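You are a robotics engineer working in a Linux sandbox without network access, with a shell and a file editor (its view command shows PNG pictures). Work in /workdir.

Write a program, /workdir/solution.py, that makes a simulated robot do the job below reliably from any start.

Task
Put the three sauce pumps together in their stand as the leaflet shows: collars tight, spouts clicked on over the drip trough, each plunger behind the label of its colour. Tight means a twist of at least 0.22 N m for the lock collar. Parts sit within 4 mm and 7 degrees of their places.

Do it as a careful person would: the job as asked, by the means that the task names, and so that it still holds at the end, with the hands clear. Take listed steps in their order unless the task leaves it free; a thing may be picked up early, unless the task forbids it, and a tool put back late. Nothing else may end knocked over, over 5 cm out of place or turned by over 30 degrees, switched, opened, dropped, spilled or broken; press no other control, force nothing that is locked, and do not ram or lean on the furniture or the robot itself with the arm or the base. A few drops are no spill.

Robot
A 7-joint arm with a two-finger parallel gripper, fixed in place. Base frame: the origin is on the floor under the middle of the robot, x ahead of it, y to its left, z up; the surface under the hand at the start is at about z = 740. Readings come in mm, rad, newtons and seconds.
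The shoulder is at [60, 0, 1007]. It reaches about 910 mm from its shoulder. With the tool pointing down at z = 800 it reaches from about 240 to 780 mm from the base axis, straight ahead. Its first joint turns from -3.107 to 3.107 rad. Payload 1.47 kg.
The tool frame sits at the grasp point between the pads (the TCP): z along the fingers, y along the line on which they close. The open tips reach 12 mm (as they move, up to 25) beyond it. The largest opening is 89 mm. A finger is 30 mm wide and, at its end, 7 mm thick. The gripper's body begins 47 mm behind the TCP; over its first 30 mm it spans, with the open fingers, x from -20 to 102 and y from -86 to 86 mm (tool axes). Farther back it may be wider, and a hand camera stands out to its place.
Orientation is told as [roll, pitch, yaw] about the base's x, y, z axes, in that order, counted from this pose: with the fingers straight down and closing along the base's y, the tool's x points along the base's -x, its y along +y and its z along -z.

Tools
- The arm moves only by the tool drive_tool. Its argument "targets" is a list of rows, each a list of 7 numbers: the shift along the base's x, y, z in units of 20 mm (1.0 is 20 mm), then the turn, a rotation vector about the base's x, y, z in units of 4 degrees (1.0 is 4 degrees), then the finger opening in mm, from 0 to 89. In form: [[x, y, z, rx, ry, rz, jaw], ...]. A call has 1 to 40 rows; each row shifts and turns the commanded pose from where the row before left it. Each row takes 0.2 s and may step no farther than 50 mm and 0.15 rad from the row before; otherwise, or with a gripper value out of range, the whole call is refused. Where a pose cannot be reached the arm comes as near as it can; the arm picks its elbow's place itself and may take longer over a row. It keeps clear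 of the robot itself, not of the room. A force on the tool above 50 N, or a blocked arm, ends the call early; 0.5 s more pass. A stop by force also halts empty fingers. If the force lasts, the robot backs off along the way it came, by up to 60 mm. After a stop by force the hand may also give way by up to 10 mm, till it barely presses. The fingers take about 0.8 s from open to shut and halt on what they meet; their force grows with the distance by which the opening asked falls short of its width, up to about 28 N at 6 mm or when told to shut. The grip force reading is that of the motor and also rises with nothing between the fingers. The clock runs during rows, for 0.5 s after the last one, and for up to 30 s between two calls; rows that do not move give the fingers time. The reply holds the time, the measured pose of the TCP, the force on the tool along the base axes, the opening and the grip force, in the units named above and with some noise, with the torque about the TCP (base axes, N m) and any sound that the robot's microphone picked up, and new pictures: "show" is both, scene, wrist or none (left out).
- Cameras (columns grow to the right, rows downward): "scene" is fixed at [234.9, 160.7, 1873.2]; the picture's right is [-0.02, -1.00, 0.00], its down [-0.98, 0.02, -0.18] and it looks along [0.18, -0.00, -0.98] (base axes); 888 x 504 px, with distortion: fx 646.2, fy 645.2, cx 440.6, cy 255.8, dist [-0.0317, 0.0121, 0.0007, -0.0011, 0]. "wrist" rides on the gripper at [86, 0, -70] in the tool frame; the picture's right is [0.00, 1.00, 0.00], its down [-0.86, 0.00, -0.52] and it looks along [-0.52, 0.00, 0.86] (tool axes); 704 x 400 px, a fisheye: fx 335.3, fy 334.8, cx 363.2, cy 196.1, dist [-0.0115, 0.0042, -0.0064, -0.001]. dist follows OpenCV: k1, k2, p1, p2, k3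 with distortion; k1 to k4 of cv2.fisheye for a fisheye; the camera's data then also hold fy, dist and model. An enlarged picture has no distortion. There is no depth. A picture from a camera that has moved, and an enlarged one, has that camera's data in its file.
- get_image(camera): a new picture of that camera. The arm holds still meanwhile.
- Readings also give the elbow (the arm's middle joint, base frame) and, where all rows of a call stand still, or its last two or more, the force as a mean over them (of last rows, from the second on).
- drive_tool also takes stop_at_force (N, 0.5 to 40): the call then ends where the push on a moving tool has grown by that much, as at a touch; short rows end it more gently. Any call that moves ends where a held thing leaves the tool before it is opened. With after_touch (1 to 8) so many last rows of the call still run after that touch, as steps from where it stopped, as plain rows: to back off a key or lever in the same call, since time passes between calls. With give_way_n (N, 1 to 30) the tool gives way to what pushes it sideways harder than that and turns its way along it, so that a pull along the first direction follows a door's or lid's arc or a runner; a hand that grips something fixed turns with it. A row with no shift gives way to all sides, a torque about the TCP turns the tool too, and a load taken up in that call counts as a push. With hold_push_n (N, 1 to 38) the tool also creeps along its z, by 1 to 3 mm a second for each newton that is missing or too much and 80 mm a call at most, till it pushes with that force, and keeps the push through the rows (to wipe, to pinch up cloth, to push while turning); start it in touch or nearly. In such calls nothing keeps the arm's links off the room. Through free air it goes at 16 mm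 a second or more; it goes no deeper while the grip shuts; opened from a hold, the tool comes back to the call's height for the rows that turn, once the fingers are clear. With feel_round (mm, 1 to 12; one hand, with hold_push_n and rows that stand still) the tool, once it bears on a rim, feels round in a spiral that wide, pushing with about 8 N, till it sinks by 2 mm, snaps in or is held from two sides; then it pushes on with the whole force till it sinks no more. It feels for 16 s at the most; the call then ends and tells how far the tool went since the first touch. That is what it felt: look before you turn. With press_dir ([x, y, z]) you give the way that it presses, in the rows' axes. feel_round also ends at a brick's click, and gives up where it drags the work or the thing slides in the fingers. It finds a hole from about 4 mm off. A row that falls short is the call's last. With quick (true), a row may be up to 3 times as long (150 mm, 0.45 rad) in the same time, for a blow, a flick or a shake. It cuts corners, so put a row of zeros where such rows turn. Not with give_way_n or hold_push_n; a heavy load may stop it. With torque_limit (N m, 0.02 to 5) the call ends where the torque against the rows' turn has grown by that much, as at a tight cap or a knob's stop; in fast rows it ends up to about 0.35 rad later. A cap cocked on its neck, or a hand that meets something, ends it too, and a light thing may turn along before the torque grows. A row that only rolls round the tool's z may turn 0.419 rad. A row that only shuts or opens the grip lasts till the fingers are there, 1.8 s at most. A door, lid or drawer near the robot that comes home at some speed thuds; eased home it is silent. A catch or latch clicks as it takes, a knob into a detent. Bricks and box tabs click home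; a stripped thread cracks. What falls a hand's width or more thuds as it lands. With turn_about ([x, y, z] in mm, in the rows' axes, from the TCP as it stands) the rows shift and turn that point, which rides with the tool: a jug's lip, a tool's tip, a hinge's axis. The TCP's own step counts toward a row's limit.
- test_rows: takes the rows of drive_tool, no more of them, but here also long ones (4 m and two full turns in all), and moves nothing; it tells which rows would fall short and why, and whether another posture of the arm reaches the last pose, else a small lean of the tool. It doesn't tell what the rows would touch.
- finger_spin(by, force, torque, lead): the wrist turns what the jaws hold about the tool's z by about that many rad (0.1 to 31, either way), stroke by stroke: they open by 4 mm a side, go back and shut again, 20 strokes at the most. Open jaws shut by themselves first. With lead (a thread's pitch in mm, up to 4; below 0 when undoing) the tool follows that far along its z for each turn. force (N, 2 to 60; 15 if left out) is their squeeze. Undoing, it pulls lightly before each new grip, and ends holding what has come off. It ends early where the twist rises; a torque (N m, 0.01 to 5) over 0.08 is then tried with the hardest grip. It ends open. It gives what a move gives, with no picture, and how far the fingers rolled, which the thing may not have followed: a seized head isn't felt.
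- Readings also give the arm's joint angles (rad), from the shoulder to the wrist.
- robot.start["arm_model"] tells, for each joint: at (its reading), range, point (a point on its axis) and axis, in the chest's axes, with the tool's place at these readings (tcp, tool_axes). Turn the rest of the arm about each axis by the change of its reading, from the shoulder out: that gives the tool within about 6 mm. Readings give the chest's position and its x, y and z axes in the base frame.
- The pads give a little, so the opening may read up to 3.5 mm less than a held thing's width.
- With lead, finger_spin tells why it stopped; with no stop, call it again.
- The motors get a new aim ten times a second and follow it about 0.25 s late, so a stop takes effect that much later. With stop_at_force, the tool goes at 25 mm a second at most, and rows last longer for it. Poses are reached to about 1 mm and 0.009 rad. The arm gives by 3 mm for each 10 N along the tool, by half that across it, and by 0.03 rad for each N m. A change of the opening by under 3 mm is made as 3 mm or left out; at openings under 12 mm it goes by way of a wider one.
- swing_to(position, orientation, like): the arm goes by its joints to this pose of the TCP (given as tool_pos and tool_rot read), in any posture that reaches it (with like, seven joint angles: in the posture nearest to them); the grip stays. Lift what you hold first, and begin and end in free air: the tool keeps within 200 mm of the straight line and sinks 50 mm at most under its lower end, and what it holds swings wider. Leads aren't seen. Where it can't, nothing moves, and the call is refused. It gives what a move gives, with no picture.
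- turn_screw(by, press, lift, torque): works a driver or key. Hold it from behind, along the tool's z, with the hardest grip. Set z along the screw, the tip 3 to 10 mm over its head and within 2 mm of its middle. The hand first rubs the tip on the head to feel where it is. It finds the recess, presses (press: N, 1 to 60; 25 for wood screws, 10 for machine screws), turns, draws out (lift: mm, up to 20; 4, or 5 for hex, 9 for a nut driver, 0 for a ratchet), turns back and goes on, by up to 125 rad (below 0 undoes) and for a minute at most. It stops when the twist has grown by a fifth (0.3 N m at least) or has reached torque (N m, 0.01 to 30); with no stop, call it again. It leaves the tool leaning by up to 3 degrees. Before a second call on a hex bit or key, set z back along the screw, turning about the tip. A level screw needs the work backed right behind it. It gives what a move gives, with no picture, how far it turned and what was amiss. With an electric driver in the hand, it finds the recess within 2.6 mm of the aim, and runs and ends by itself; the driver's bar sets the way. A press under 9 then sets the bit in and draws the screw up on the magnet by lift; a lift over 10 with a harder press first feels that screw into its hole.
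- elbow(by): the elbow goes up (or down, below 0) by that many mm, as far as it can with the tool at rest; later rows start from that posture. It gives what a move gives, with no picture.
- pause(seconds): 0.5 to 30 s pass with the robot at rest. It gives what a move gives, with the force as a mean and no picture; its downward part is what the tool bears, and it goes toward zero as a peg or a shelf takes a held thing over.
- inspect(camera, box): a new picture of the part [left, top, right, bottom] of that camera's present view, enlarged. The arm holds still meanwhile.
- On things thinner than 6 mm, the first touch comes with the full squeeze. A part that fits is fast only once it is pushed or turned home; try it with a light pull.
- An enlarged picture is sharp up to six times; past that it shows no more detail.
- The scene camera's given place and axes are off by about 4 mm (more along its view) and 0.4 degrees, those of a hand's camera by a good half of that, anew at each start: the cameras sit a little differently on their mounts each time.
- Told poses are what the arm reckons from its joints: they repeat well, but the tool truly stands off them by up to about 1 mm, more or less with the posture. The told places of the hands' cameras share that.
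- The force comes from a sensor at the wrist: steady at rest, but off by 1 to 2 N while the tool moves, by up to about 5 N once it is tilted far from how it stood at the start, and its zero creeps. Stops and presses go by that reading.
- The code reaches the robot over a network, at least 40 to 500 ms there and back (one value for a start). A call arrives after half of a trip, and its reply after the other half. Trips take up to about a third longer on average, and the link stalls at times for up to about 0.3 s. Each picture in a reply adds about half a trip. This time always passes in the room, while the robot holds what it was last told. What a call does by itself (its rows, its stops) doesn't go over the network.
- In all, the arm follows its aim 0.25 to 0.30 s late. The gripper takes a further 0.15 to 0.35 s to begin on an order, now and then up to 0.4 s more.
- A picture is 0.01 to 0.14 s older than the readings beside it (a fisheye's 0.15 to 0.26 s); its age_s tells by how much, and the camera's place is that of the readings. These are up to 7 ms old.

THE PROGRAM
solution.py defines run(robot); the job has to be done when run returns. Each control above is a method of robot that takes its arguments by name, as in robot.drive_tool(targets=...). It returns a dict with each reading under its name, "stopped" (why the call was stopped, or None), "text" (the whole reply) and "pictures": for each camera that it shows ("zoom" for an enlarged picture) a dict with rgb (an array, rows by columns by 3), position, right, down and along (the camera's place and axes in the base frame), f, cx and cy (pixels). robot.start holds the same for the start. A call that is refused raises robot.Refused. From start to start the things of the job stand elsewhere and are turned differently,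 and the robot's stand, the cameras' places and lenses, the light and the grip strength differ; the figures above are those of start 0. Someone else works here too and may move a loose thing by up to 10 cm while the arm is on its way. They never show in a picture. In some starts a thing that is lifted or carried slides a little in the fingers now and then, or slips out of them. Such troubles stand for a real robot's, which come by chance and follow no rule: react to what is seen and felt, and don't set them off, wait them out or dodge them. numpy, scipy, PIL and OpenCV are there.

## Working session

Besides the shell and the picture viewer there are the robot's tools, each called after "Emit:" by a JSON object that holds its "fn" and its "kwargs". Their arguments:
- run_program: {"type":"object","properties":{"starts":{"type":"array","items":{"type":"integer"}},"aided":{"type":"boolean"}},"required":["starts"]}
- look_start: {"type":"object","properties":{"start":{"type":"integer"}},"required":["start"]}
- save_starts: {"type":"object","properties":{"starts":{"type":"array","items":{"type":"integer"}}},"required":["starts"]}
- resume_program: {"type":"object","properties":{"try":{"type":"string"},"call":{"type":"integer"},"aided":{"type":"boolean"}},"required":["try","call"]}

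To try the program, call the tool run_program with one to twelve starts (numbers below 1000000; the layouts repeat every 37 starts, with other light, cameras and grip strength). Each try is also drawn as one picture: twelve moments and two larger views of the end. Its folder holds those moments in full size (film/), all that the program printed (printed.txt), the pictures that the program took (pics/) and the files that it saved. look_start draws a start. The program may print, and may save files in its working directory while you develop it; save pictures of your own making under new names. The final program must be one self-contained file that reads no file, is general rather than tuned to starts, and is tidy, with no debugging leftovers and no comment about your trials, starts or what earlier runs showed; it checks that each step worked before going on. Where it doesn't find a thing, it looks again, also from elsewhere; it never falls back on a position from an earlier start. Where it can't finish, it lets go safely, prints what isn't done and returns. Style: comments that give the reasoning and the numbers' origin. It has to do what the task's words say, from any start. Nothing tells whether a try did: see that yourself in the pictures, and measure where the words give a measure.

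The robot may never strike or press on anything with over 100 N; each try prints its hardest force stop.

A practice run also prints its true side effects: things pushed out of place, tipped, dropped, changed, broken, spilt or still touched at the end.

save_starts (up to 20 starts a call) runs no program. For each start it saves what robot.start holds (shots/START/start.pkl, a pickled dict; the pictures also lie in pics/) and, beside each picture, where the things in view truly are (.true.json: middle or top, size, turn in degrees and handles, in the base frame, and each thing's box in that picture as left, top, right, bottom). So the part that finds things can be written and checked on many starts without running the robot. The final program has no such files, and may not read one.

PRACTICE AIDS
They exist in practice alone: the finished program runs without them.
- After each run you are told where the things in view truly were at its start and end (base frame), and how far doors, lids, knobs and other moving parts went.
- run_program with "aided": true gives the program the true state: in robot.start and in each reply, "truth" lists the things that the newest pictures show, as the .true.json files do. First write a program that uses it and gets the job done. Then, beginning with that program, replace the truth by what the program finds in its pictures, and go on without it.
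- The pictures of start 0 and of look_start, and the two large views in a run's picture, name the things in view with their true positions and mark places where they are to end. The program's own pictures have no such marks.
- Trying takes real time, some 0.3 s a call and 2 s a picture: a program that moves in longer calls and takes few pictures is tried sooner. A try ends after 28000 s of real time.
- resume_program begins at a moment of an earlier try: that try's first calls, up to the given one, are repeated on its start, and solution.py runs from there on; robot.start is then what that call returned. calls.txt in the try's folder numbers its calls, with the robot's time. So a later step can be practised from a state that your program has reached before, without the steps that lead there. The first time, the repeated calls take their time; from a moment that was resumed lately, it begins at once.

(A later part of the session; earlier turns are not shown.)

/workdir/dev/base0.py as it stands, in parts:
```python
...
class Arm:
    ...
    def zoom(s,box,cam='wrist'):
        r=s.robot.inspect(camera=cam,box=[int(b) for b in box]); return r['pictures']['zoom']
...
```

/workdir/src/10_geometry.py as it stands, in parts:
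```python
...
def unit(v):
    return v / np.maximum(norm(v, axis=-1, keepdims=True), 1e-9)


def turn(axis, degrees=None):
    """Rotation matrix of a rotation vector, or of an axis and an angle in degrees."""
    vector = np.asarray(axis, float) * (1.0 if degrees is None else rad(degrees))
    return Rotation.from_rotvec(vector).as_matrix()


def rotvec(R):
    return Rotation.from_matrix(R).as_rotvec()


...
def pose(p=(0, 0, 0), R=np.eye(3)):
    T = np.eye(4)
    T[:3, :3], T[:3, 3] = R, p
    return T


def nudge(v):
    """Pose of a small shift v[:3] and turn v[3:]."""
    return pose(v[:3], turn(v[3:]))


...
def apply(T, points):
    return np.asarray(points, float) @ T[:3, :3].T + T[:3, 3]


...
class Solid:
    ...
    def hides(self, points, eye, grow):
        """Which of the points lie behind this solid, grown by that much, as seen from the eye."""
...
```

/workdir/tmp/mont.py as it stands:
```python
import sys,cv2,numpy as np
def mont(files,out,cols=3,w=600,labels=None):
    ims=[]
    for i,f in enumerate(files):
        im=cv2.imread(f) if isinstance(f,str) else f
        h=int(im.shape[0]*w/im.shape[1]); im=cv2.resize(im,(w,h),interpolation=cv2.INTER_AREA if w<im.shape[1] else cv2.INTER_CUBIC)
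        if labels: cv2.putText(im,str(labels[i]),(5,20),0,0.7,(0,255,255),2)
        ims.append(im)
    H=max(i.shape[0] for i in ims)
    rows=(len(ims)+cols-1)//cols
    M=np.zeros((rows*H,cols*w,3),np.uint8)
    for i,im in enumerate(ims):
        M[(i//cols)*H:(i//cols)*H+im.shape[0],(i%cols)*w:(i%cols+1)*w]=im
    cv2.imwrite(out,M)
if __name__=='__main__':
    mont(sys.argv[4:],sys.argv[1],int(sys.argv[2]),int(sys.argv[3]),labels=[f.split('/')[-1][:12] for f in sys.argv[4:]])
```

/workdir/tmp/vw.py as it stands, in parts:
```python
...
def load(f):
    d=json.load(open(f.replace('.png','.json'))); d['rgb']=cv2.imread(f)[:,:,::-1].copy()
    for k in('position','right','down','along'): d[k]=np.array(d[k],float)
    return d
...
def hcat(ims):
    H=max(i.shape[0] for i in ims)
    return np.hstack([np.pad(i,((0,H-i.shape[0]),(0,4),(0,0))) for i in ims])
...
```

Emit:
{"fn": "run_program", "kwargs": {"starts": [9], "aided": true}}

```text
start 9: the program ran to its end; ended at 133 s after 101 calls; force stops 0; side effects: none; picture: runs/009_start9/film.png
truly, at the start (base frame, mm): sauce stand middle [440.0, -25.0, 759.0], turned -90.0 degrees; sauce jar middle [505.0, 373.0, 803.0], turned -90.0 degrees; sauce jar middle [505.0, 285.0, 803.0], turned -90.0 degrees; sauce jar middle [529.0, 184.0, 803.0], turned -60.0 degrees; pump lid middle [355.0, 285.0, 761.0], turned -90.0 degrees; pump lid middle [355.0, 373.0, 761.0], turned -90.0 degrees; pump barrel middle [552.0, -233.0, 812.0], turned -90.0 degrees; red plunger middle [498.0, -233.0, 794.0], turned -90.0 degrees; pump barrel middle [552.0, -295.0, 812.0], turned -90.0 degrees; yellow plunger middle [498.0, -295.0, 794.0], turned -90.0 degrees; pump lid middle [355.0, 197.0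, 761.0], turned -90.0 degrees; pump barrel middle [552.0, -357.0, 812.0], turned -90.0 degrees; brown plunger middle [498.0, -357.0, 794.0], turned -90.0 degrees; drip trough middle [430.0, -432.0, 758.0], turned 0.0 degrees; lock collar middle [312.0, -220.0, 756.0], turned -56.0 degrees; pump spout middle [409.0, -233.0, 776.0], turned -90.0 degrees
truly, at the end (base frame, mm): sauce stand middle [440.0, -25.0, 759.0], turned -90.0 degrees; sauce jar middle [505.0, 373.0, 803.0], turned -90.0 degrees; sauce jar middle [505.0, 285.0, 803.0], turned -90.0 degrees; sauce jar middle [529.0, 184.0, 803.0], turned -60.0 degrees; pump lid middle [355.0, 285.0, 761.0], turned -90.0 degrees; pump lid middle [355.0, 373.0, 761.0], turned -90.0 degrees; pump barrel middle [552.0, -233.0, 812.0], turned -90.0 degrees; red plunger middle [498.0, -233.0, 794.0], turned -90.0 degrees; pump barrel middle [552.0, -295.0, 812.0], turned -90.0 degrees; yellow plunger middle [498.0, -295.0, 794.0], turned -90.0 degrees; pump lid middle [355.0, 197.0, 761.0], turned -90.0 degrees; pump barrel middle [552.0, -357.0, 812.0], turned -90.0 degrees; brown plunger middle [498.0, -357.0, 794.0], turned -90.0 degrees; drip trough middle [430.0, -432.0, 758.0], turned 0.0 degrees; lock collar middle [312.0, -220.0, 756.0], turned -56.0 degrees; pump spout middle [409.0, -233.0, 776.0], turned -90.0 degrees
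02, 2.091] [-0.026, -0.127, -0.194, 2.149, -0.03, 1.119, 0.845]
[524.5, -25.5, 977.7] [-0.004, -0.003, -3.136] [0.176, -0.019, -0.232, 2.03, -0.002, 1.133, -0.059]
[482.0, 47.6, 977.6] [-0.004, 0.002, -2.098] [0.309, -0.155, -0.188, 2.176, -0.03, 1.121, -0.908]
[396.8, 47.0, 977.0] [0.0, 0.005, -1.049] [0.398, -0.461, -0.23, 2.44, -0.106, 1.155, -1.857]
[406.1, -24.8, 991.4] [0.005, 0.524, -3.136] [-0.005, -0.853, -0.089, 2.85, -0.049, 0.62, -0.052]
[434.9, 62.9, 891.6] [-0.004, 0.524, 3.134] [-0.024, -0.449, 0.241, 2.927, -0.049, 0.138, 0.272]
[434.0, -112.7, 890.8] [0.0, 0.531, -3.137] [0.119, -0.431, -0.517, 2.885, -0.019, 0.143, -0.396]
[325.3, 62.6, 890.8] [0.004, 0.525, 3.142] [0.834, -1.337, -0.719, 3.163, -1.185, 1.011, 1.037]
[323.9, -112.9, 891.3] [0.002, 0.52, -3.14] [0.372, -1.857, -1.236, 3.049, -1.405, 1.386, 0.271]
[472.7, -24.7, 922.5] [-0.004, 0.112, 3.137] [1.506, -1.147, -1.232, 2.327, -1.112, 1.426, 0.761]
[355.2, 256.9, 883.6] [-0.006, 0.002, 1.576] [1.84, -0.316, -1.098, 2.443, -0.374, 0.878, 2.574]
[379.6, 271.0, 883.5] [0.002, 0.0, 2.62] [2.204, -0.443, -1.436, 2.328, -0.55, 0.956, 1.644]
[324.3, 267.1, 880.9] [-0.003, 0.524, -2.618] [1.817, -0.789, -1.066, 2.803, -1.463, 0.757, 1.349]
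[355.0, 312.8, 882.8] [-0.002, 0.002, -1.574] [2.468, -0.864, -1.457, 2.246, -0.93, 1.223, -0.068]
[331.1, 298.4, 883.3] [0.002, 0.003, -0.529] [2.443, -1.1, -1.349, 2.32, -1.077, 1.401, -0.983]
[471.6, 272.6, 966.2] [0.007, 0.515, -2.791] [1.918, -0.56, -1.199, 2.36, -1.101, 0.757, 1.047]
[569.4, 308.7, 1006.4] [-0.003, 0.005, -2.794] [2.906, -0.749, -1.904, 1.337, -0.7, 1.517, 0.586]
[538.4, -25.3, 1116.6] [-0.007, 1.152, 3.133] [1.11, -1.147, -0.977, 2.545, -1.827, 0.705, 1.126]
[526.7, -130.7, 1166.0] [-0.005, 1.152, -2.719] [1.166, -1.573, -1.016, 2.295, -1.147, 0.827, -0.031]
[545.8, -513.3, 1114.6] [0.0, 0.894, 2.442] [1.227, -0.979, -1.518, 1.623, -1.449, 0.796, 0.621]
[404.3, -409.4, 994.3] [0.003, 0.53, 2.445] [0.726, -1.011, -1.306, 2.182, -1.265, 0.995, 0.607]
[381.6, -273.0, 896.1] [-0.005, 0.522, 2.442] [0.548, -1.002, -1.283, 2.653, -1.511, 0.852, 0.99]
[289.4, -271.5, 859.8] [0.007, 0.525, 2.447] [0.131, -1.141, -1.326, 2.883, -1.611, 0.801, 0.771]
[470.6, -271.9, 936.9] [-0.007, 0.529, 2.44] [0.895, -0.871, -1.328, 2.393, -1.398, 0.89, 1.059]
[523.9, -271.5, 952.8] [0.003, 0.522, 2.444] [1.129, -0.815, -1.426, 2.215, -1.349, 0.93, 1.068]
[433.5, -470.5, 1140.8] [0.0, -0.003, 0.525] [2.058, -0.845, -2.189, 0.367, -0.756, 2.053, 1.869]
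```

```bash
cd /workdir; head -c 900 runs/009_start9/printed.txt; ls runs/009_start9/pics | grep zoom.png | tr '\n' ' '; python3 tmp/mont.py tmp/m1.png 4 480 $(ls runs/009_start9/pics/*zoom.png | tail -12)
```

```text
{'stopped': None, 'text': 'would fall short: row 2, 3, 4 (row 2: the arm is stretched; short by 248.0 mm and 0.0 rad; no clear posture reaches the last pose from here)', 'would fall short': 'row 2, 3, 4 (row 2: the arm is stretched; short by 248.0 mm and 0.0 rad; no clear posture reaches the last pose from here)', 'truth': [{'name': 'sauce stand', 'centre': [440.0, -25.0, 759.0], 'size': [280.0, 226.0, 38.0], 'yaw': -90.0, 'tilt': 0, 'foot_top_z': [740.0, 778.0]}, {'name': 'sauce jar', 'centre': [505.0, 373.0, 803.0], 'size': [56.0, 120.0, 110.0], 'yaw': -90.0, 'tilt': 0, 'foot_top_z': [748.0, 858.0]}, {'name': 'sauce jar', 'centre': [505.0, 285.0, 803.0], 'size': [56.0, 120.0, 110.0], 'yaw': -90.0, 'tilt': 0, 'foot_top_z': [748.0, 858.0]}, {'name': 'sauce jar', 'centre': [529.0, 184.0, 803.0], 'size': [56.0, 120.0, 110.0], 'yaw': -60.0, 'tilt': 0, 'foot_top_z': [748.0, 858.0]}, {'name':007_zoom.png 012_zoom.png 017_zoom.png 022_zoom.png 027_zoom.png 032_zoom.png 035_zoom.png 039_zoom.png 043_zoom.png 046_zoom.png 050_zoom.png 056_zoom.png 061_zoom.png 066_zoom.png 071_zoom.png 076_zoom.png 081_zoom.png 085_zoom.png 090_zoom.png 095_zoom.png 100_zoom.png 103_zoom.png 107_zoom.png 110_zoom.png 114_zoom.png 117_zoom.png 123_zoom.png 
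```

View /workdir/tmp/m1.png

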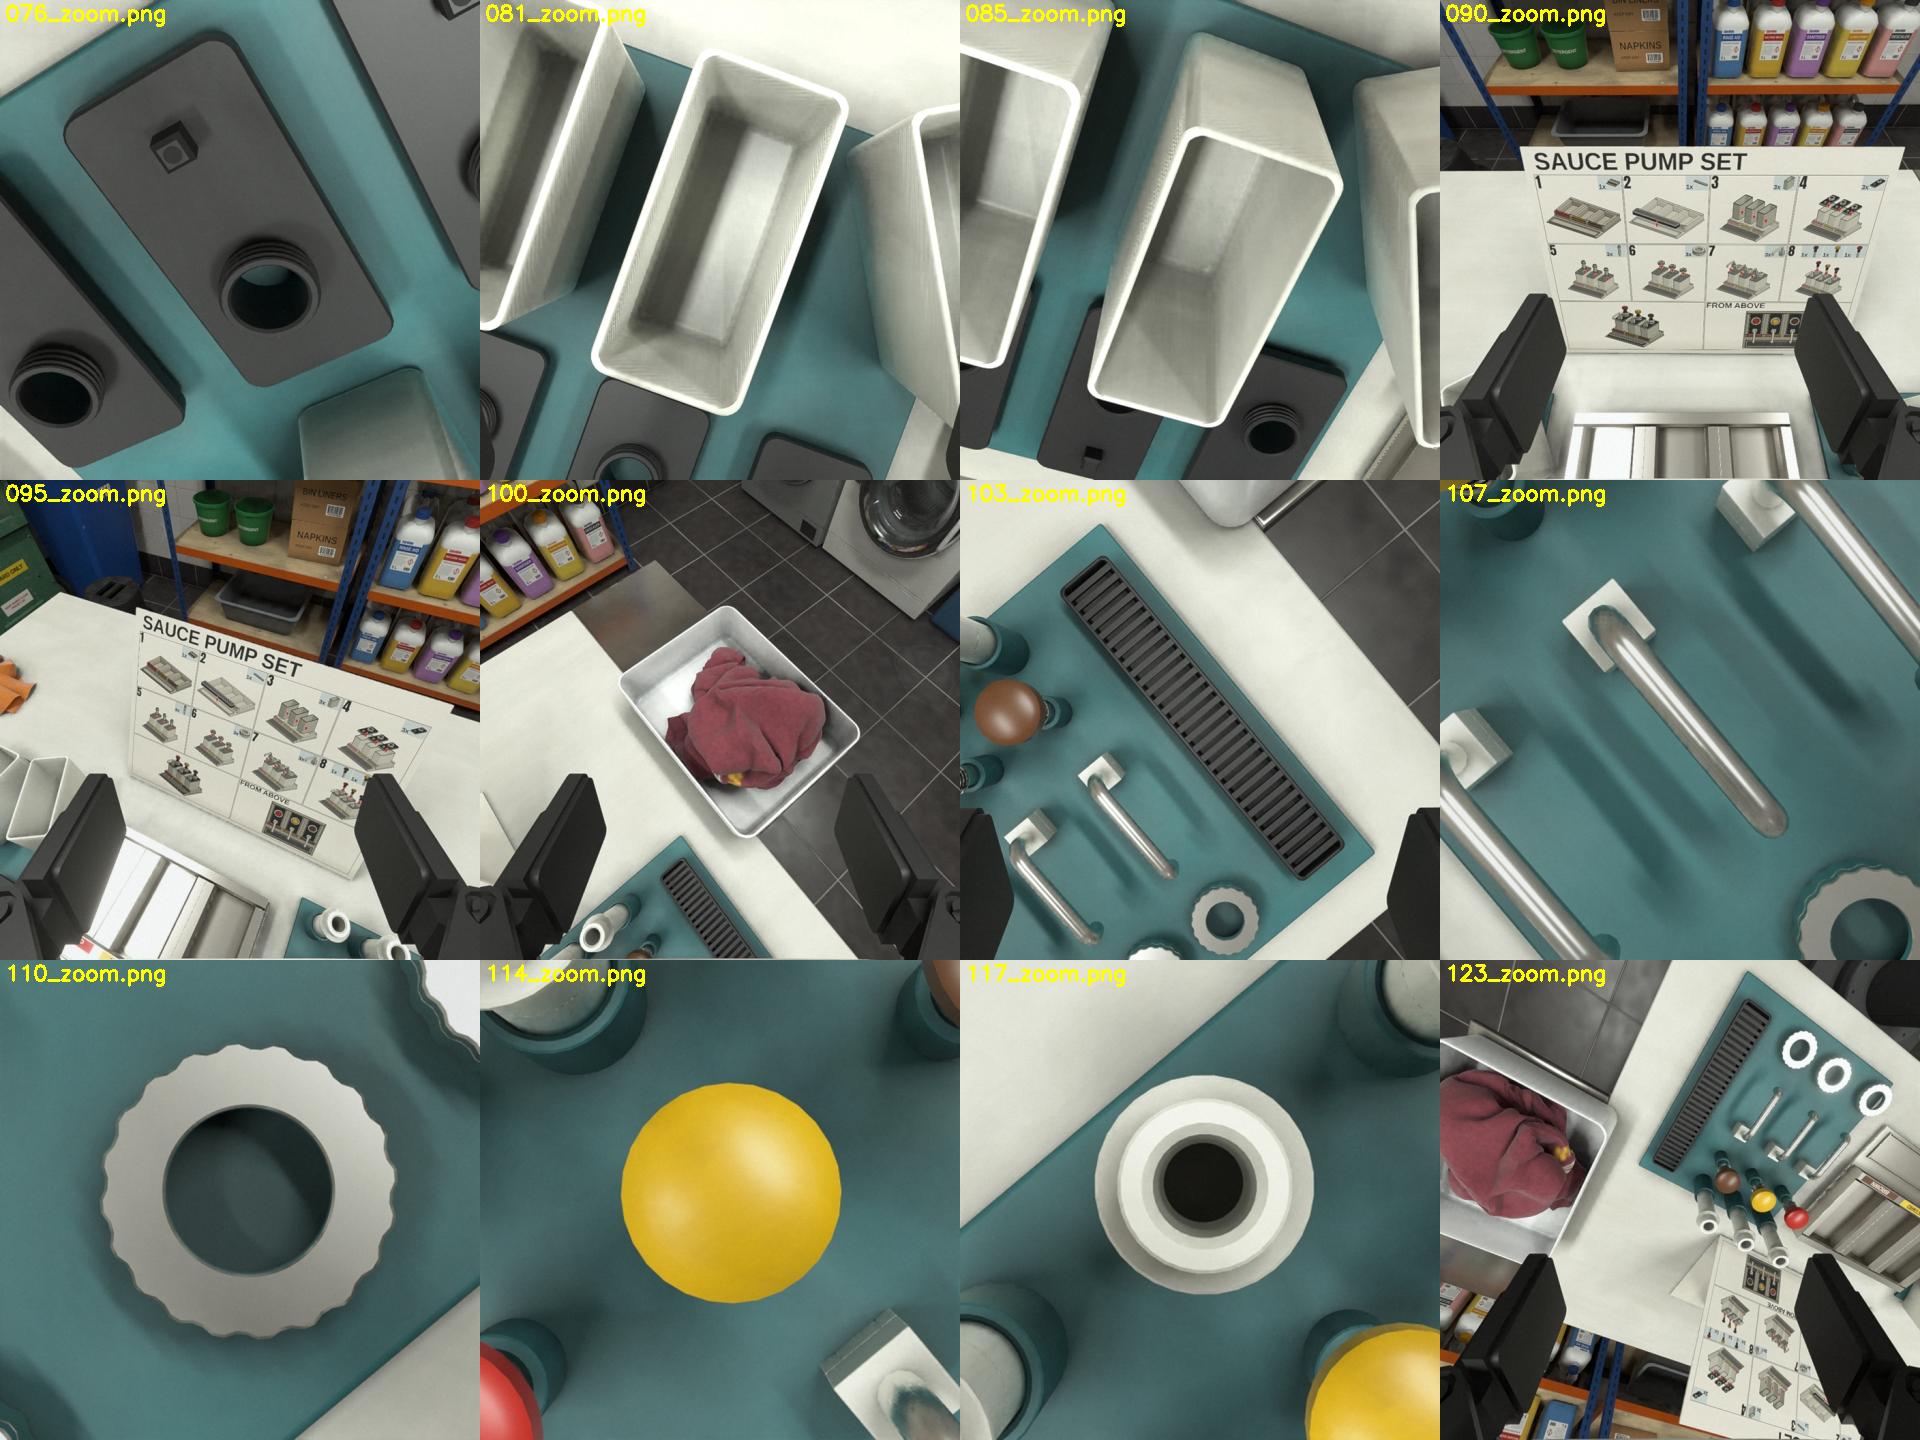

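```bash
cd /workdir; cat > src/30_vision.py <<'E'

# ---------------------------------------------------------------------------------------------
# Vision: pictures, and the fitting of a shape's edges to them.
# ---------------------------------------------------------------------------------------------

class View:
    """One picture of the hand camera. `fix` corrects the camera's told place on its mount."""

    def __init__(self, picture, fix, tool=None, jaw=None):
        axes = np.column_stack([picture[k] for k in ("right", "down", "along")])
        self.told = pose(picture["position"], Rotation.from_matrix(axes).as_matrix())
        self.camera = self.told @ fix
        self.tool, self.jaw = tool, jaw
        self.focal = np.array([picture["f"], picture.get("fy", picture["f"])])
        self.centre = np.array([picture["cx"], picture["cy"]])
        self.fisheye = np.array(picture["dist"]) if picture.get("model") == "fisheye" else None
        self.rgb = np.asarray(picture["rgb"], np.float32)
        # In the logarithm an edge is as strong on the black lid as on the white jar.
        self.log = cv2.GaussianBlur(np.log(self.rgb + 25.0), (0, 0), 0.9)
        self.hand = [] if tool is None else [s.at(tool) for s in hand_solids(jaw)]

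    @property
    def eye(self):
        return self.camera[:3, 3]

    def project(self, points, camera=None):
        camera = self.camera if camera is None else camera
        p = (points - camera[:3, 3]) @ camera[:3, :3]
        if self.fisheye is None:
            return p[..., :2] / np.maximum(p[..., 2:], 1.0) * self.focal + self.centre
        r = norm(p[..., :2], axis=-1, keepdims=True) + 1e-9
        t = np.minimum(np.arctan2(r, p[..., 2:]), 1.3)
        t = t * (1 + sum(k * t ** (2 * i + 2) for i, k in enumerate(self.fisheye)))
        return p[..., :2] / r * t * self.focal + self.centre

    def within(self, pixels, border=4):
        height, width = self.rgb.shape[:2]
        return ((pixels > border) & (pixels < [width - 1 - border, height - 1 - border])).all(-1)

    def shows(self, points, own=(), others=()):
        """Which points are in the picture and not hidden. A part's own solids are shrunk so that
        they spare its edges; the others are grown, as their outlines would pass for its edges."""
        seen = self.within(self.project(points))
        for solids, grow in ((own, -0.7), (self.hand, 1.0), (others, 0.7)):
            for s in solids:
                seen &= ~s.hides(points, self.eye, grow)
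        return seen

    def sample(self, image, pixels):
        flat = pixels.astype(np.float32).reshape(-1, pixels.shape[-2], 2)
        values = cv2.remap(image, flat[..., 0], flat[..., 1], cv2.INTER_LINEAR,
                           borderMode=cv2.BORDER_REPLICATE)
        return values.reshape(pixels.shape[:-1] + image.shape[2:])


class Traces:
    """The edges that a picture has across each visible edge point of a shape, within `reach`."""

    def __init__(self, view, shape, T, reach, others):
        self.view = view
        points, along, signs = shape.edges_from(apply(inv(T), view.eye))
        world = apply(T, points)
        seen = view.shows(world, [s.at(T) for s in shape.solids], others)
        self.pixels = view.project(world)
        step = view.project(apply(T, points + along)) - self.pixels
        self.scale = view.focal[0] / norm(world - view.eye, axis=1)       # pixels in a mm
        seen &= norm(step, axis=1) > 0.25 * self.scale                    # not seen end-on
        self.points, self.pixels, self.scale = points[seen], self.pixels[seen], self.scale[seen]
        self.count = len(self.points)
        if not self.count:
            return
        step, signs = step[seen], signs[seen]
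        self.normal = unit(step) @ [[0, -1], [1, 0]]
        n = int(np.ceil(reach * np.median(self.scale) / 0.7)) + 3
        across = np.arange(-n, n + 1) * 0.7
        lines = self.pixels[:, None] + across[:, None] * self.normal[:, None]
        profile = np.mean([view.sample(view.log, lines + k * step[:, None])
                           for k in (-0.9, -0.45, 0, 0.45, 0.9)], axis=0)
        slope = (profile[:, 2:] - profile[:, :-2]) / 1.4
        size = norm(slope, axis=-1)
        before, here, after = size[:, :-2], size[:, 1:-1], size[:, 2:]
        peak = (here > before) & (here >= after)
        peak &= signs[:, None] * slope[:, 1:-1].sum(-1) >= 0
        bend = np.minimum(before - 2 * here + after, -1e-9)
        self.offsets = across[2:-2] + 0.7 * np.clip(0.5 * (before - after) / bend, -0.5, 0.5)
        # Grain gives slopes of about 0.005 a pixel and a plain edge 0.05 or more.
        self.strength = peak * here ** 2 / (here ** 2 + 0.03 ** 2)

    def shift(self, T, camera=None):
        moved = self.view.project(apply(T, self.points), camera) - self.pixels
        return (moved * self.normal).sum(1)

    def nearest(self, T, spread):
        """For each point: how far off (mm) its likeliest edge lies, and how far to trust it."""
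        gaps = (self.offsets - self.shift(T)[:, None]) / self.scale[:, None]
        spread = np.maximum(spread, 0.8 / self.scale)[:, None]
        trust = self.strength * np.exp(-0.5 * (gaps / spread) ** 2)
        best = trust.argmax(1)[:, None]
        return np.take_along_axis(gaps, best, 1)[:, 0], np.take_along_axis(trust, best, 1)[:, 0]


def fit(shape, T, views, slack, reach=3.0, others=(), frame=None, mount=None):
    """Move pose T till the shape's edges lie on those of the pictures; gives (pose, support).

    slack: how far T may be off (3 shifts in mm, 3 turns in degrees) along the axes of `frame`,
    by default the base's axes at the shape's origin. mount: the same for the camera on its
    mount; the views' cameras are then corrected too. Support is the share of the visible edge
    that the pictures bear out.
    """
    frame = pose(T[:3, 3]) if frame is None else frame
    local = inv(frame) @ T
    slack = np.r_[slack, [] if mount is None else mount].reshape(-1, 6) * [1, 1, 1, *rad([1] * 3)]
    slack, cameras = slack.ravel(), [v.camera for v in views]
    v = np.zeros(len(slack))

    def placed(v):
        return frame @ nudge(v[:6]) @ local

    def mounted(v, k):
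        return cameras[k] if mount is None else cameras[k] @ nudge(v[6:])

    for spreads in ([reach, reach * 0.7, reach * 0.5], [min(reach * 0.4, 1.2), 0.8, 0.6],
                    [0.5, 0.4, 0.3]):
        traces = [Traces(view, shape, placed(v), 2.2 * spreads[0], others) for view in views]
        if sum(t.count for t in traces) < 12:
            return T, 0.0
        for spread in np.repeat(spreads, 2):
            H, g = np.diag(slack ** -2.0), -v / slack ** 2
            for k, t in enumerate(traces):
                if not t.count:
                    continue
                gaps, trust = t.nearest(placed(v), spread)
                now = t.shift(placed(v))
                J = np.column_stack([t.shift(placed(v + d), mounted(v + d, k)) - now
                                     for d in np.eye(len(v)) * 1e-4]) / 1e-4 / t.scale[:, None]
                # Neighbouring points err alike, so a picture counts as 40 measurements of 0.3 mm.
                w = trust * 40.0 / max(t.count, 60) / max(0.3, 0.5 / np.median(t.scale)) ** 2
                H, g = H + (J.T * w) @ J, g + (J.T * w) @ gaps
            v = v + np.linalg.solve(H, g)
            for k, view in enumerate(views):
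                view.camera = mounted(v, k)
    trust = np.concatenate([t.nearest(placed(v), 0.6)[1] for t in traces if t.count])
    return placed(v), float(trust.mean())

E
cat > src/20_shapes.py <<'E'

# ---------------------------------------------------------------------------------------------
# The parts, measured on enlarged pictures. Each has its origin in the middle of its foot, z up
# and x toward the back of the stand, as it will sit there.
# ---------------------------------------------------------------------------------------------

def line(a, b, sign=0, step=2.5):
    """Edge points: place, direction, and sign (1: brighter on the left, seen from above)."""
    a, b = np.asarray(a, float), np.asarray(b, float)
    n = max(1, round(norm(b - a) / step))
    places = a + (np.arange(n)[:, None] + 0.5) / n * (b - a)
    return np.column_stack([places, np.tile([*unit(b - a), sign], (n, 1))])


def ring(radius, z, x=0.0, y=0.0, sign=0, step=2.0, arc=(0, 360)):
    n = max(2, round(rad(arc[1] - arc[0]) * radius / step))
    a = rad(arc[0] + (np.arange(n) + 0.5) / n * (arc[1] - arc[0]))
    c, s, one = np.cos(a), np.sin(a), np.ones(n)
    return np.column_stack([x + radius * c, y + radius * s, z * one, -s, c, 0 * one, sign * one])


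def outline(length, width, z, corner=0.0, x=0.0, y=0.0, sign=0, step=2.5):
    """A level rectangle with rounded corners; sign 1 means that it is brighter inside."""
    edges = []
    for k, (a, b) in enumerate([(length / 2, width / 2), (width / 2, length / 2)] * 2):
        side = line((a, corner - b, z), (a, b - corner, z), sign, step)
        if corner:
            side = np.vstack([side, ring(corner, z, a - corner, b - corner, sign, step, (0, 90))])
        R = turn(Z, 90 * k)
        edges.append(np.column_stack([side[:, :3] @ R.T + [x, y, 0], side[:, 3:6] @ R.T, side[:, 6]]))
    return np.vstack(edges)


def uprights(length, width, z, x=0.0, step=2.0):
    return np.vstack([line((x + i * length / 2, j * width / 2, z[0]),
                           (x + i * length / 2, j * width / 2, z[1]), step=step)
                      for i in (-1, 1) for j in (-1, 1)])


class Shape:
    """edges: fixed edges. rods: (end, end, radius) of round pieces, whose outline depends on the
    viewpoint. solids: the room that the part takes."""

    def __init__(self, name, solids, edges, rods=()):
        self.name, self.solids, self.edges = name, solids, np.vstack(edges)
        self.rods = np.vstack([np.insert(line(a, b, step=2.0), 7, r, axis=1) for a, b, r in rods]
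                              + [np.zeros((0, 8))])

    def edges_from(self, eye):
        axis, along, radius = self.rods[:, :3], self.rods[:, 3:6], self.rods[:, 7:]
        out = eye - axis
        out -= (out * along).sum(1, keepdims=True) * along
        cos = np.minimum(radius / norm(out, axis=1, keepdims=True), 1.0)
        toward, aside = unit(out) * cos, np.cross(along, unit(out)) * np.sqrt(1 - cos ** 2)
        clear = cos[:, 0] < 0.9
        edges = np.vstack([self.edges] + [
            np.column_stack([axis + radius * (toward + k * aside), along, 0 * radius])[clear]
            for k in (-1, 1)])
        return edges[:, :3], edges[:, 3:6], edges[:, 6]


def hand_solids(jaw):
    return []

E
cat > tmp/lib.py <<'E'
import sys,glob,json,os,pickle,importlib.util
sys.path.insert(0,'/workdir/tmp')
import numpy as np, cv2
np.set_printoptions(precision=2,suppress=True,linewidth=200)
_src=''.join(open(f).read() for f in sorted(glob.glob('/workdir/src/*.py')))
open('/workdir/tmp/_sol.py','w').write(_src)
import _sol as S
from _sol import *
import vw
from vw import hcat,vcat,load
def draw(view,items,size=None,gamma=1.0,others=()):
    im=np.ascontiguousarray((255*(view.rgb[:,:,::-1]/255)**gamma).astype(np.uint8))
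    k=1 if size is None else size/im.shape[1]
    if size: im=cv2.resize(im,None,fx=k,fy=k,interpolation=cv2.INTER_CUBIC if k>1 else cv2.INTER_AREA)
    for shape,T in items:
        t=Traces(view,shape,T,1.5,others)
        if not t.count: continue
        g,tr=t.nearest(T,0.6)
        for q,w in zip(t.pixels,tr):
            cv2.circle(im,tuple(int(round(((c+.5)*k-.5)*16)) for c in q),16,(0,255,0) if w>.4 else (0,0,255),-1,cv2.LINE_AA,4)
    return im
E
cat > tmp/cal.py <<'E'
from lib import *
D='runs/009_start9/pics/%03d_zoom.png'
V=lambda n,fix=np.eye(4):View(load(D%n),fix)
lid=Shape('lid',[box((-62,62),(-30,30),(8,16))],[outline(122.5,58.5,16,7),ring(13,27,20)])
views=[V(n) for n in (56,61,66,71,76)]
T,s=fit(lid,pose((355,285,748)),views,[3,3,1,.1,.1,2],mount=[3,3,3,.4,.4,.4])
fix=inv(views[0].told)@views[0].camera
print(T[:3,3],np.degrees(rotvec(T[:3,:3])),s,fix[:3,3],np.degrees(rotvec(fix[:3,:3])))
lab=Shape('st',[],[outline(10.5,74,38,x=-35.5,y=k*88) for k in(-1,0,1)])
views=[V(n) for n in (7,12,17,22,27,32)]
T2,s=fit(lab,pose((440,-25,740)),views,[3,3,1,.1,.1,2],mount=[3,3,3,.4,.4,.4])
fix2=inv(views[0].told)@views[0].camera
print(T2[:3,3],np.degrees(rotvec(T2[:3,:3])),s,fix2[:3,3],np.degrees(rotvec(fix2[:3,:3])))
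cv2.imwrite('tmp/m1.png',hcat([draw(V(66,fix),[(lid,T)],gamma=.6),draw(views[-1],[(lab,T2)])]))
E
python3 tmp/cal.py
```

```text
[354.62 284.15 748.67] [-0.12 -0.16  0.01] 0.8670326567728637 [ 0.14 -1.24  0.62] [-0.27 -0.01 -0.04]
[440.75 -26.24 741.12] [-0.11 -0.03  0.07] 0.8668797178854482 [0.21 0.04 7.47] [ 0.08 -0.01 -0.03]
```

View /workdir/tmp/m1.png

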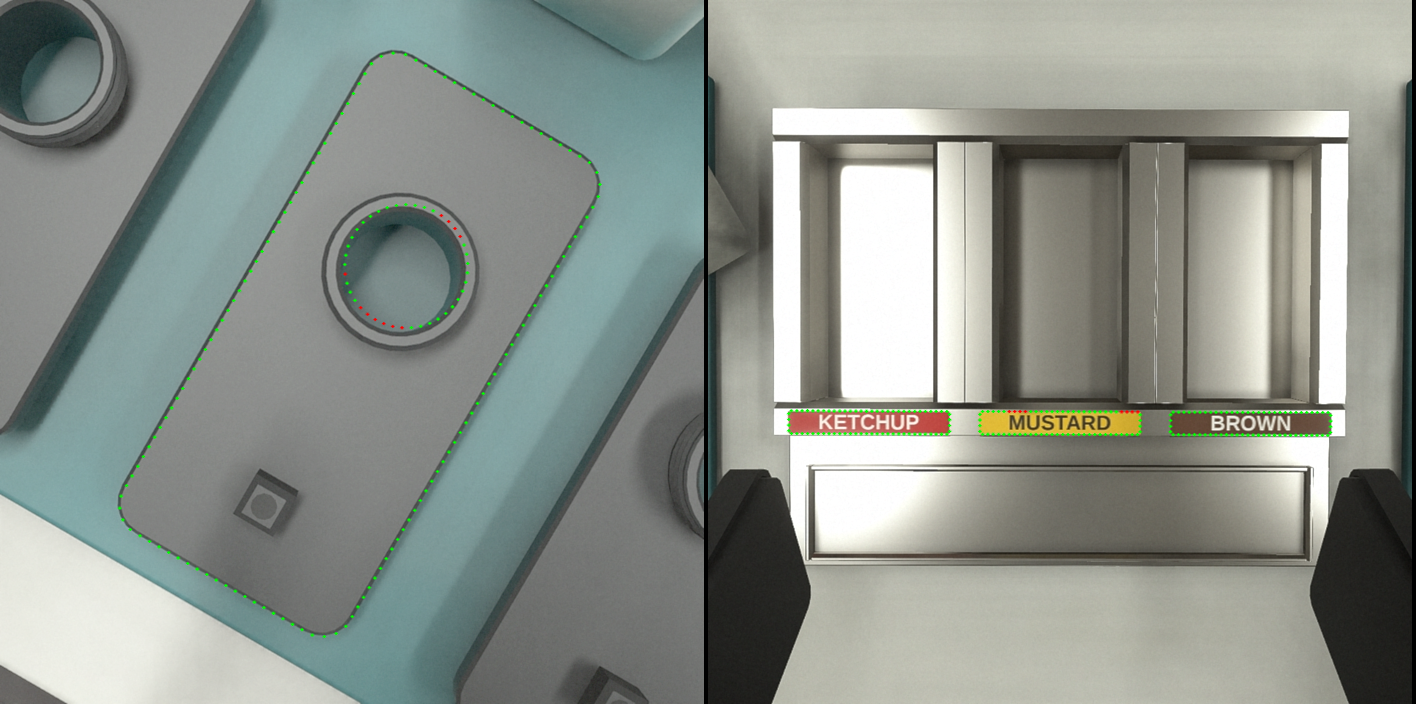

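```bash
cd /workdir; cat > tmp/ba.py <<'E'
from lib import *
from scipy.optimize import least_squares
def tri(o1,d1,o2,d2):
    n=np.cross(d1,d2); nn=(n*n).sum(1)
    t1=(np.cross(o2-o1,d2)*n).sum(1)/nn; t2=(np.cross(o2-o1,d1)*n).sum(1)/nn
    return o1+t1[:,None]*d1,o2+t2[:,None]*d2,t1,t2,n/np.sqrt(nn)[:,None]
def rays(v,q,cam,fs=1):
    d=np.c_[(q-v.centre)/v.focal/fs,np.ones(len(q))]; return unit(d)@cam[:3,:3].T
def ba(files):
    Vs=[View(load(f),np.eye(4)) for f in files]
    sift=cv2.SIFT_create(contrastThreshold=0.015,enable_precise_upscale=True); F=[sift.detectAndCompute(cv2.cvtColor(v.rgb.astype(np.uint8),cv2.COLOR_RGB2GRAY),None) for v in Vs]
    M=[]
    for i in range(len(Vs)):
        for j in range(i):
            if norm(Vs[i].eye-Vs[j].eye)<40 or F[i][1] is None or F[j][1] is None or len(F[j][1])<3: continue
            m=[a for a,b in cv2.BFMatcher().knnMatch(F[i][1],F[j][1],k=2) if a.distance<.7*b.distance and F[i][0][a.queryIdx].size<8]
            if len(m)<5: continue
            qi=np.array([F[i][0][a.queryIdx].pt for a in m]); qj=np.array([F[j][0][a.trainIdx].pt for a in m])
            a,b,t1,t2,_=tri(Vs[i].eye,rays(Vs[i],qi,Vs[i].camera),Vs[j].eye,rays(Vs[j],qj,Vs[j].camera))
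            ok=(norm(a-b,axis=1)<5)&(t1>130)&(t2>130)&(t1<700)&(a[:,2]>735)
            if ok.sum()>=5: M.append((i,j,qi[ok],qj[ok]))
    print(len(M),sum(len(m[2]) for m in M))
    def res(x,free):
        f=nudge(x[:6]*[1,1,1,.01,.01,.01]); out=[]
        for i,j,qi,qj in M:
            ci,cj=Vs[i].told@f,Vs[j].told@f
            a,b,t1,t2,n=tri(ci[:3,3],rays(Vs[i],qi+x[7:9]*free,ci,1+x[6]*.01*free),cj[:3,3],rays(Vs[j],qj+x[7:9]*free,cj,1+x[6]*.01*free))
            out.append(((a-b)*n).sum(1)/np.sqrt(max(len(a),20)/20))
        return np.concatenate(out+[x*1e-3])
    for free in (0,1):
        r=least_squares(res,np.zeros(9),loss='soft_l1',f_scale=.2,args=(free,))
        print(r.x[:3],np.degrees(r.x[3:6]*.01),r.x[6:],'med',np.median(np.abs(r.fun)),'sd',0.25*np.sqrt(np.diag(np.linalg.inv(r.jac.T@r.jac))))
        if not free: fix=nudge(r.x[:6]*[1,1,1,.01,.01,.01])
    return fix
if __name__=='__main__':
    np.save('tmp/fix9.npy',ba(sorted(glob.glob('runs/009_start9/pics/*zoom.png'))))
    np.save('tmp/fix0.npy',ba(sorted(glob.glob('runs/00[67]_start0/pics/*zoom.png'))))
E
time python3 tmp/ba.py
```

```text
62 2476
[0.07 0.35 0.04] [ 0.06 -0.02  0.04] [0. 0. 0.] med 0.15756741326521137 sd [  0.06   0.07   0.08   0.02   0.02   0.02 250.   250.   250.  ]
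[-0.33  1.24  0.94] [ 0.4  0.2 -0. ] [-0.41 -1.67  2.04] med 0.14419926475978806 sd [0.07 0.1  0.25 0.06 0.05 0.02 0.09 0.22 0.21]
28 703
[ 0.39 -1.17 10.49] [-0.25 -0.08  0.05] [0. 0. 0.] med 0.09308890306843796 sd [  4.97   5.1    1.46   0.05   0.07   0.01 250.   250.   250.  ]
[-7.94  6.77 -2.16] [-0.46 -0.13  0.04] [ 2.3   0.98 -0.34] med 0.07115767279036245 sd [5.74 5.86 6.05 0.18 0.12 0.01 0.99 0.51 0.37]
real	0m11.265s
user	0m17.122s
sys	0m0.796s
```

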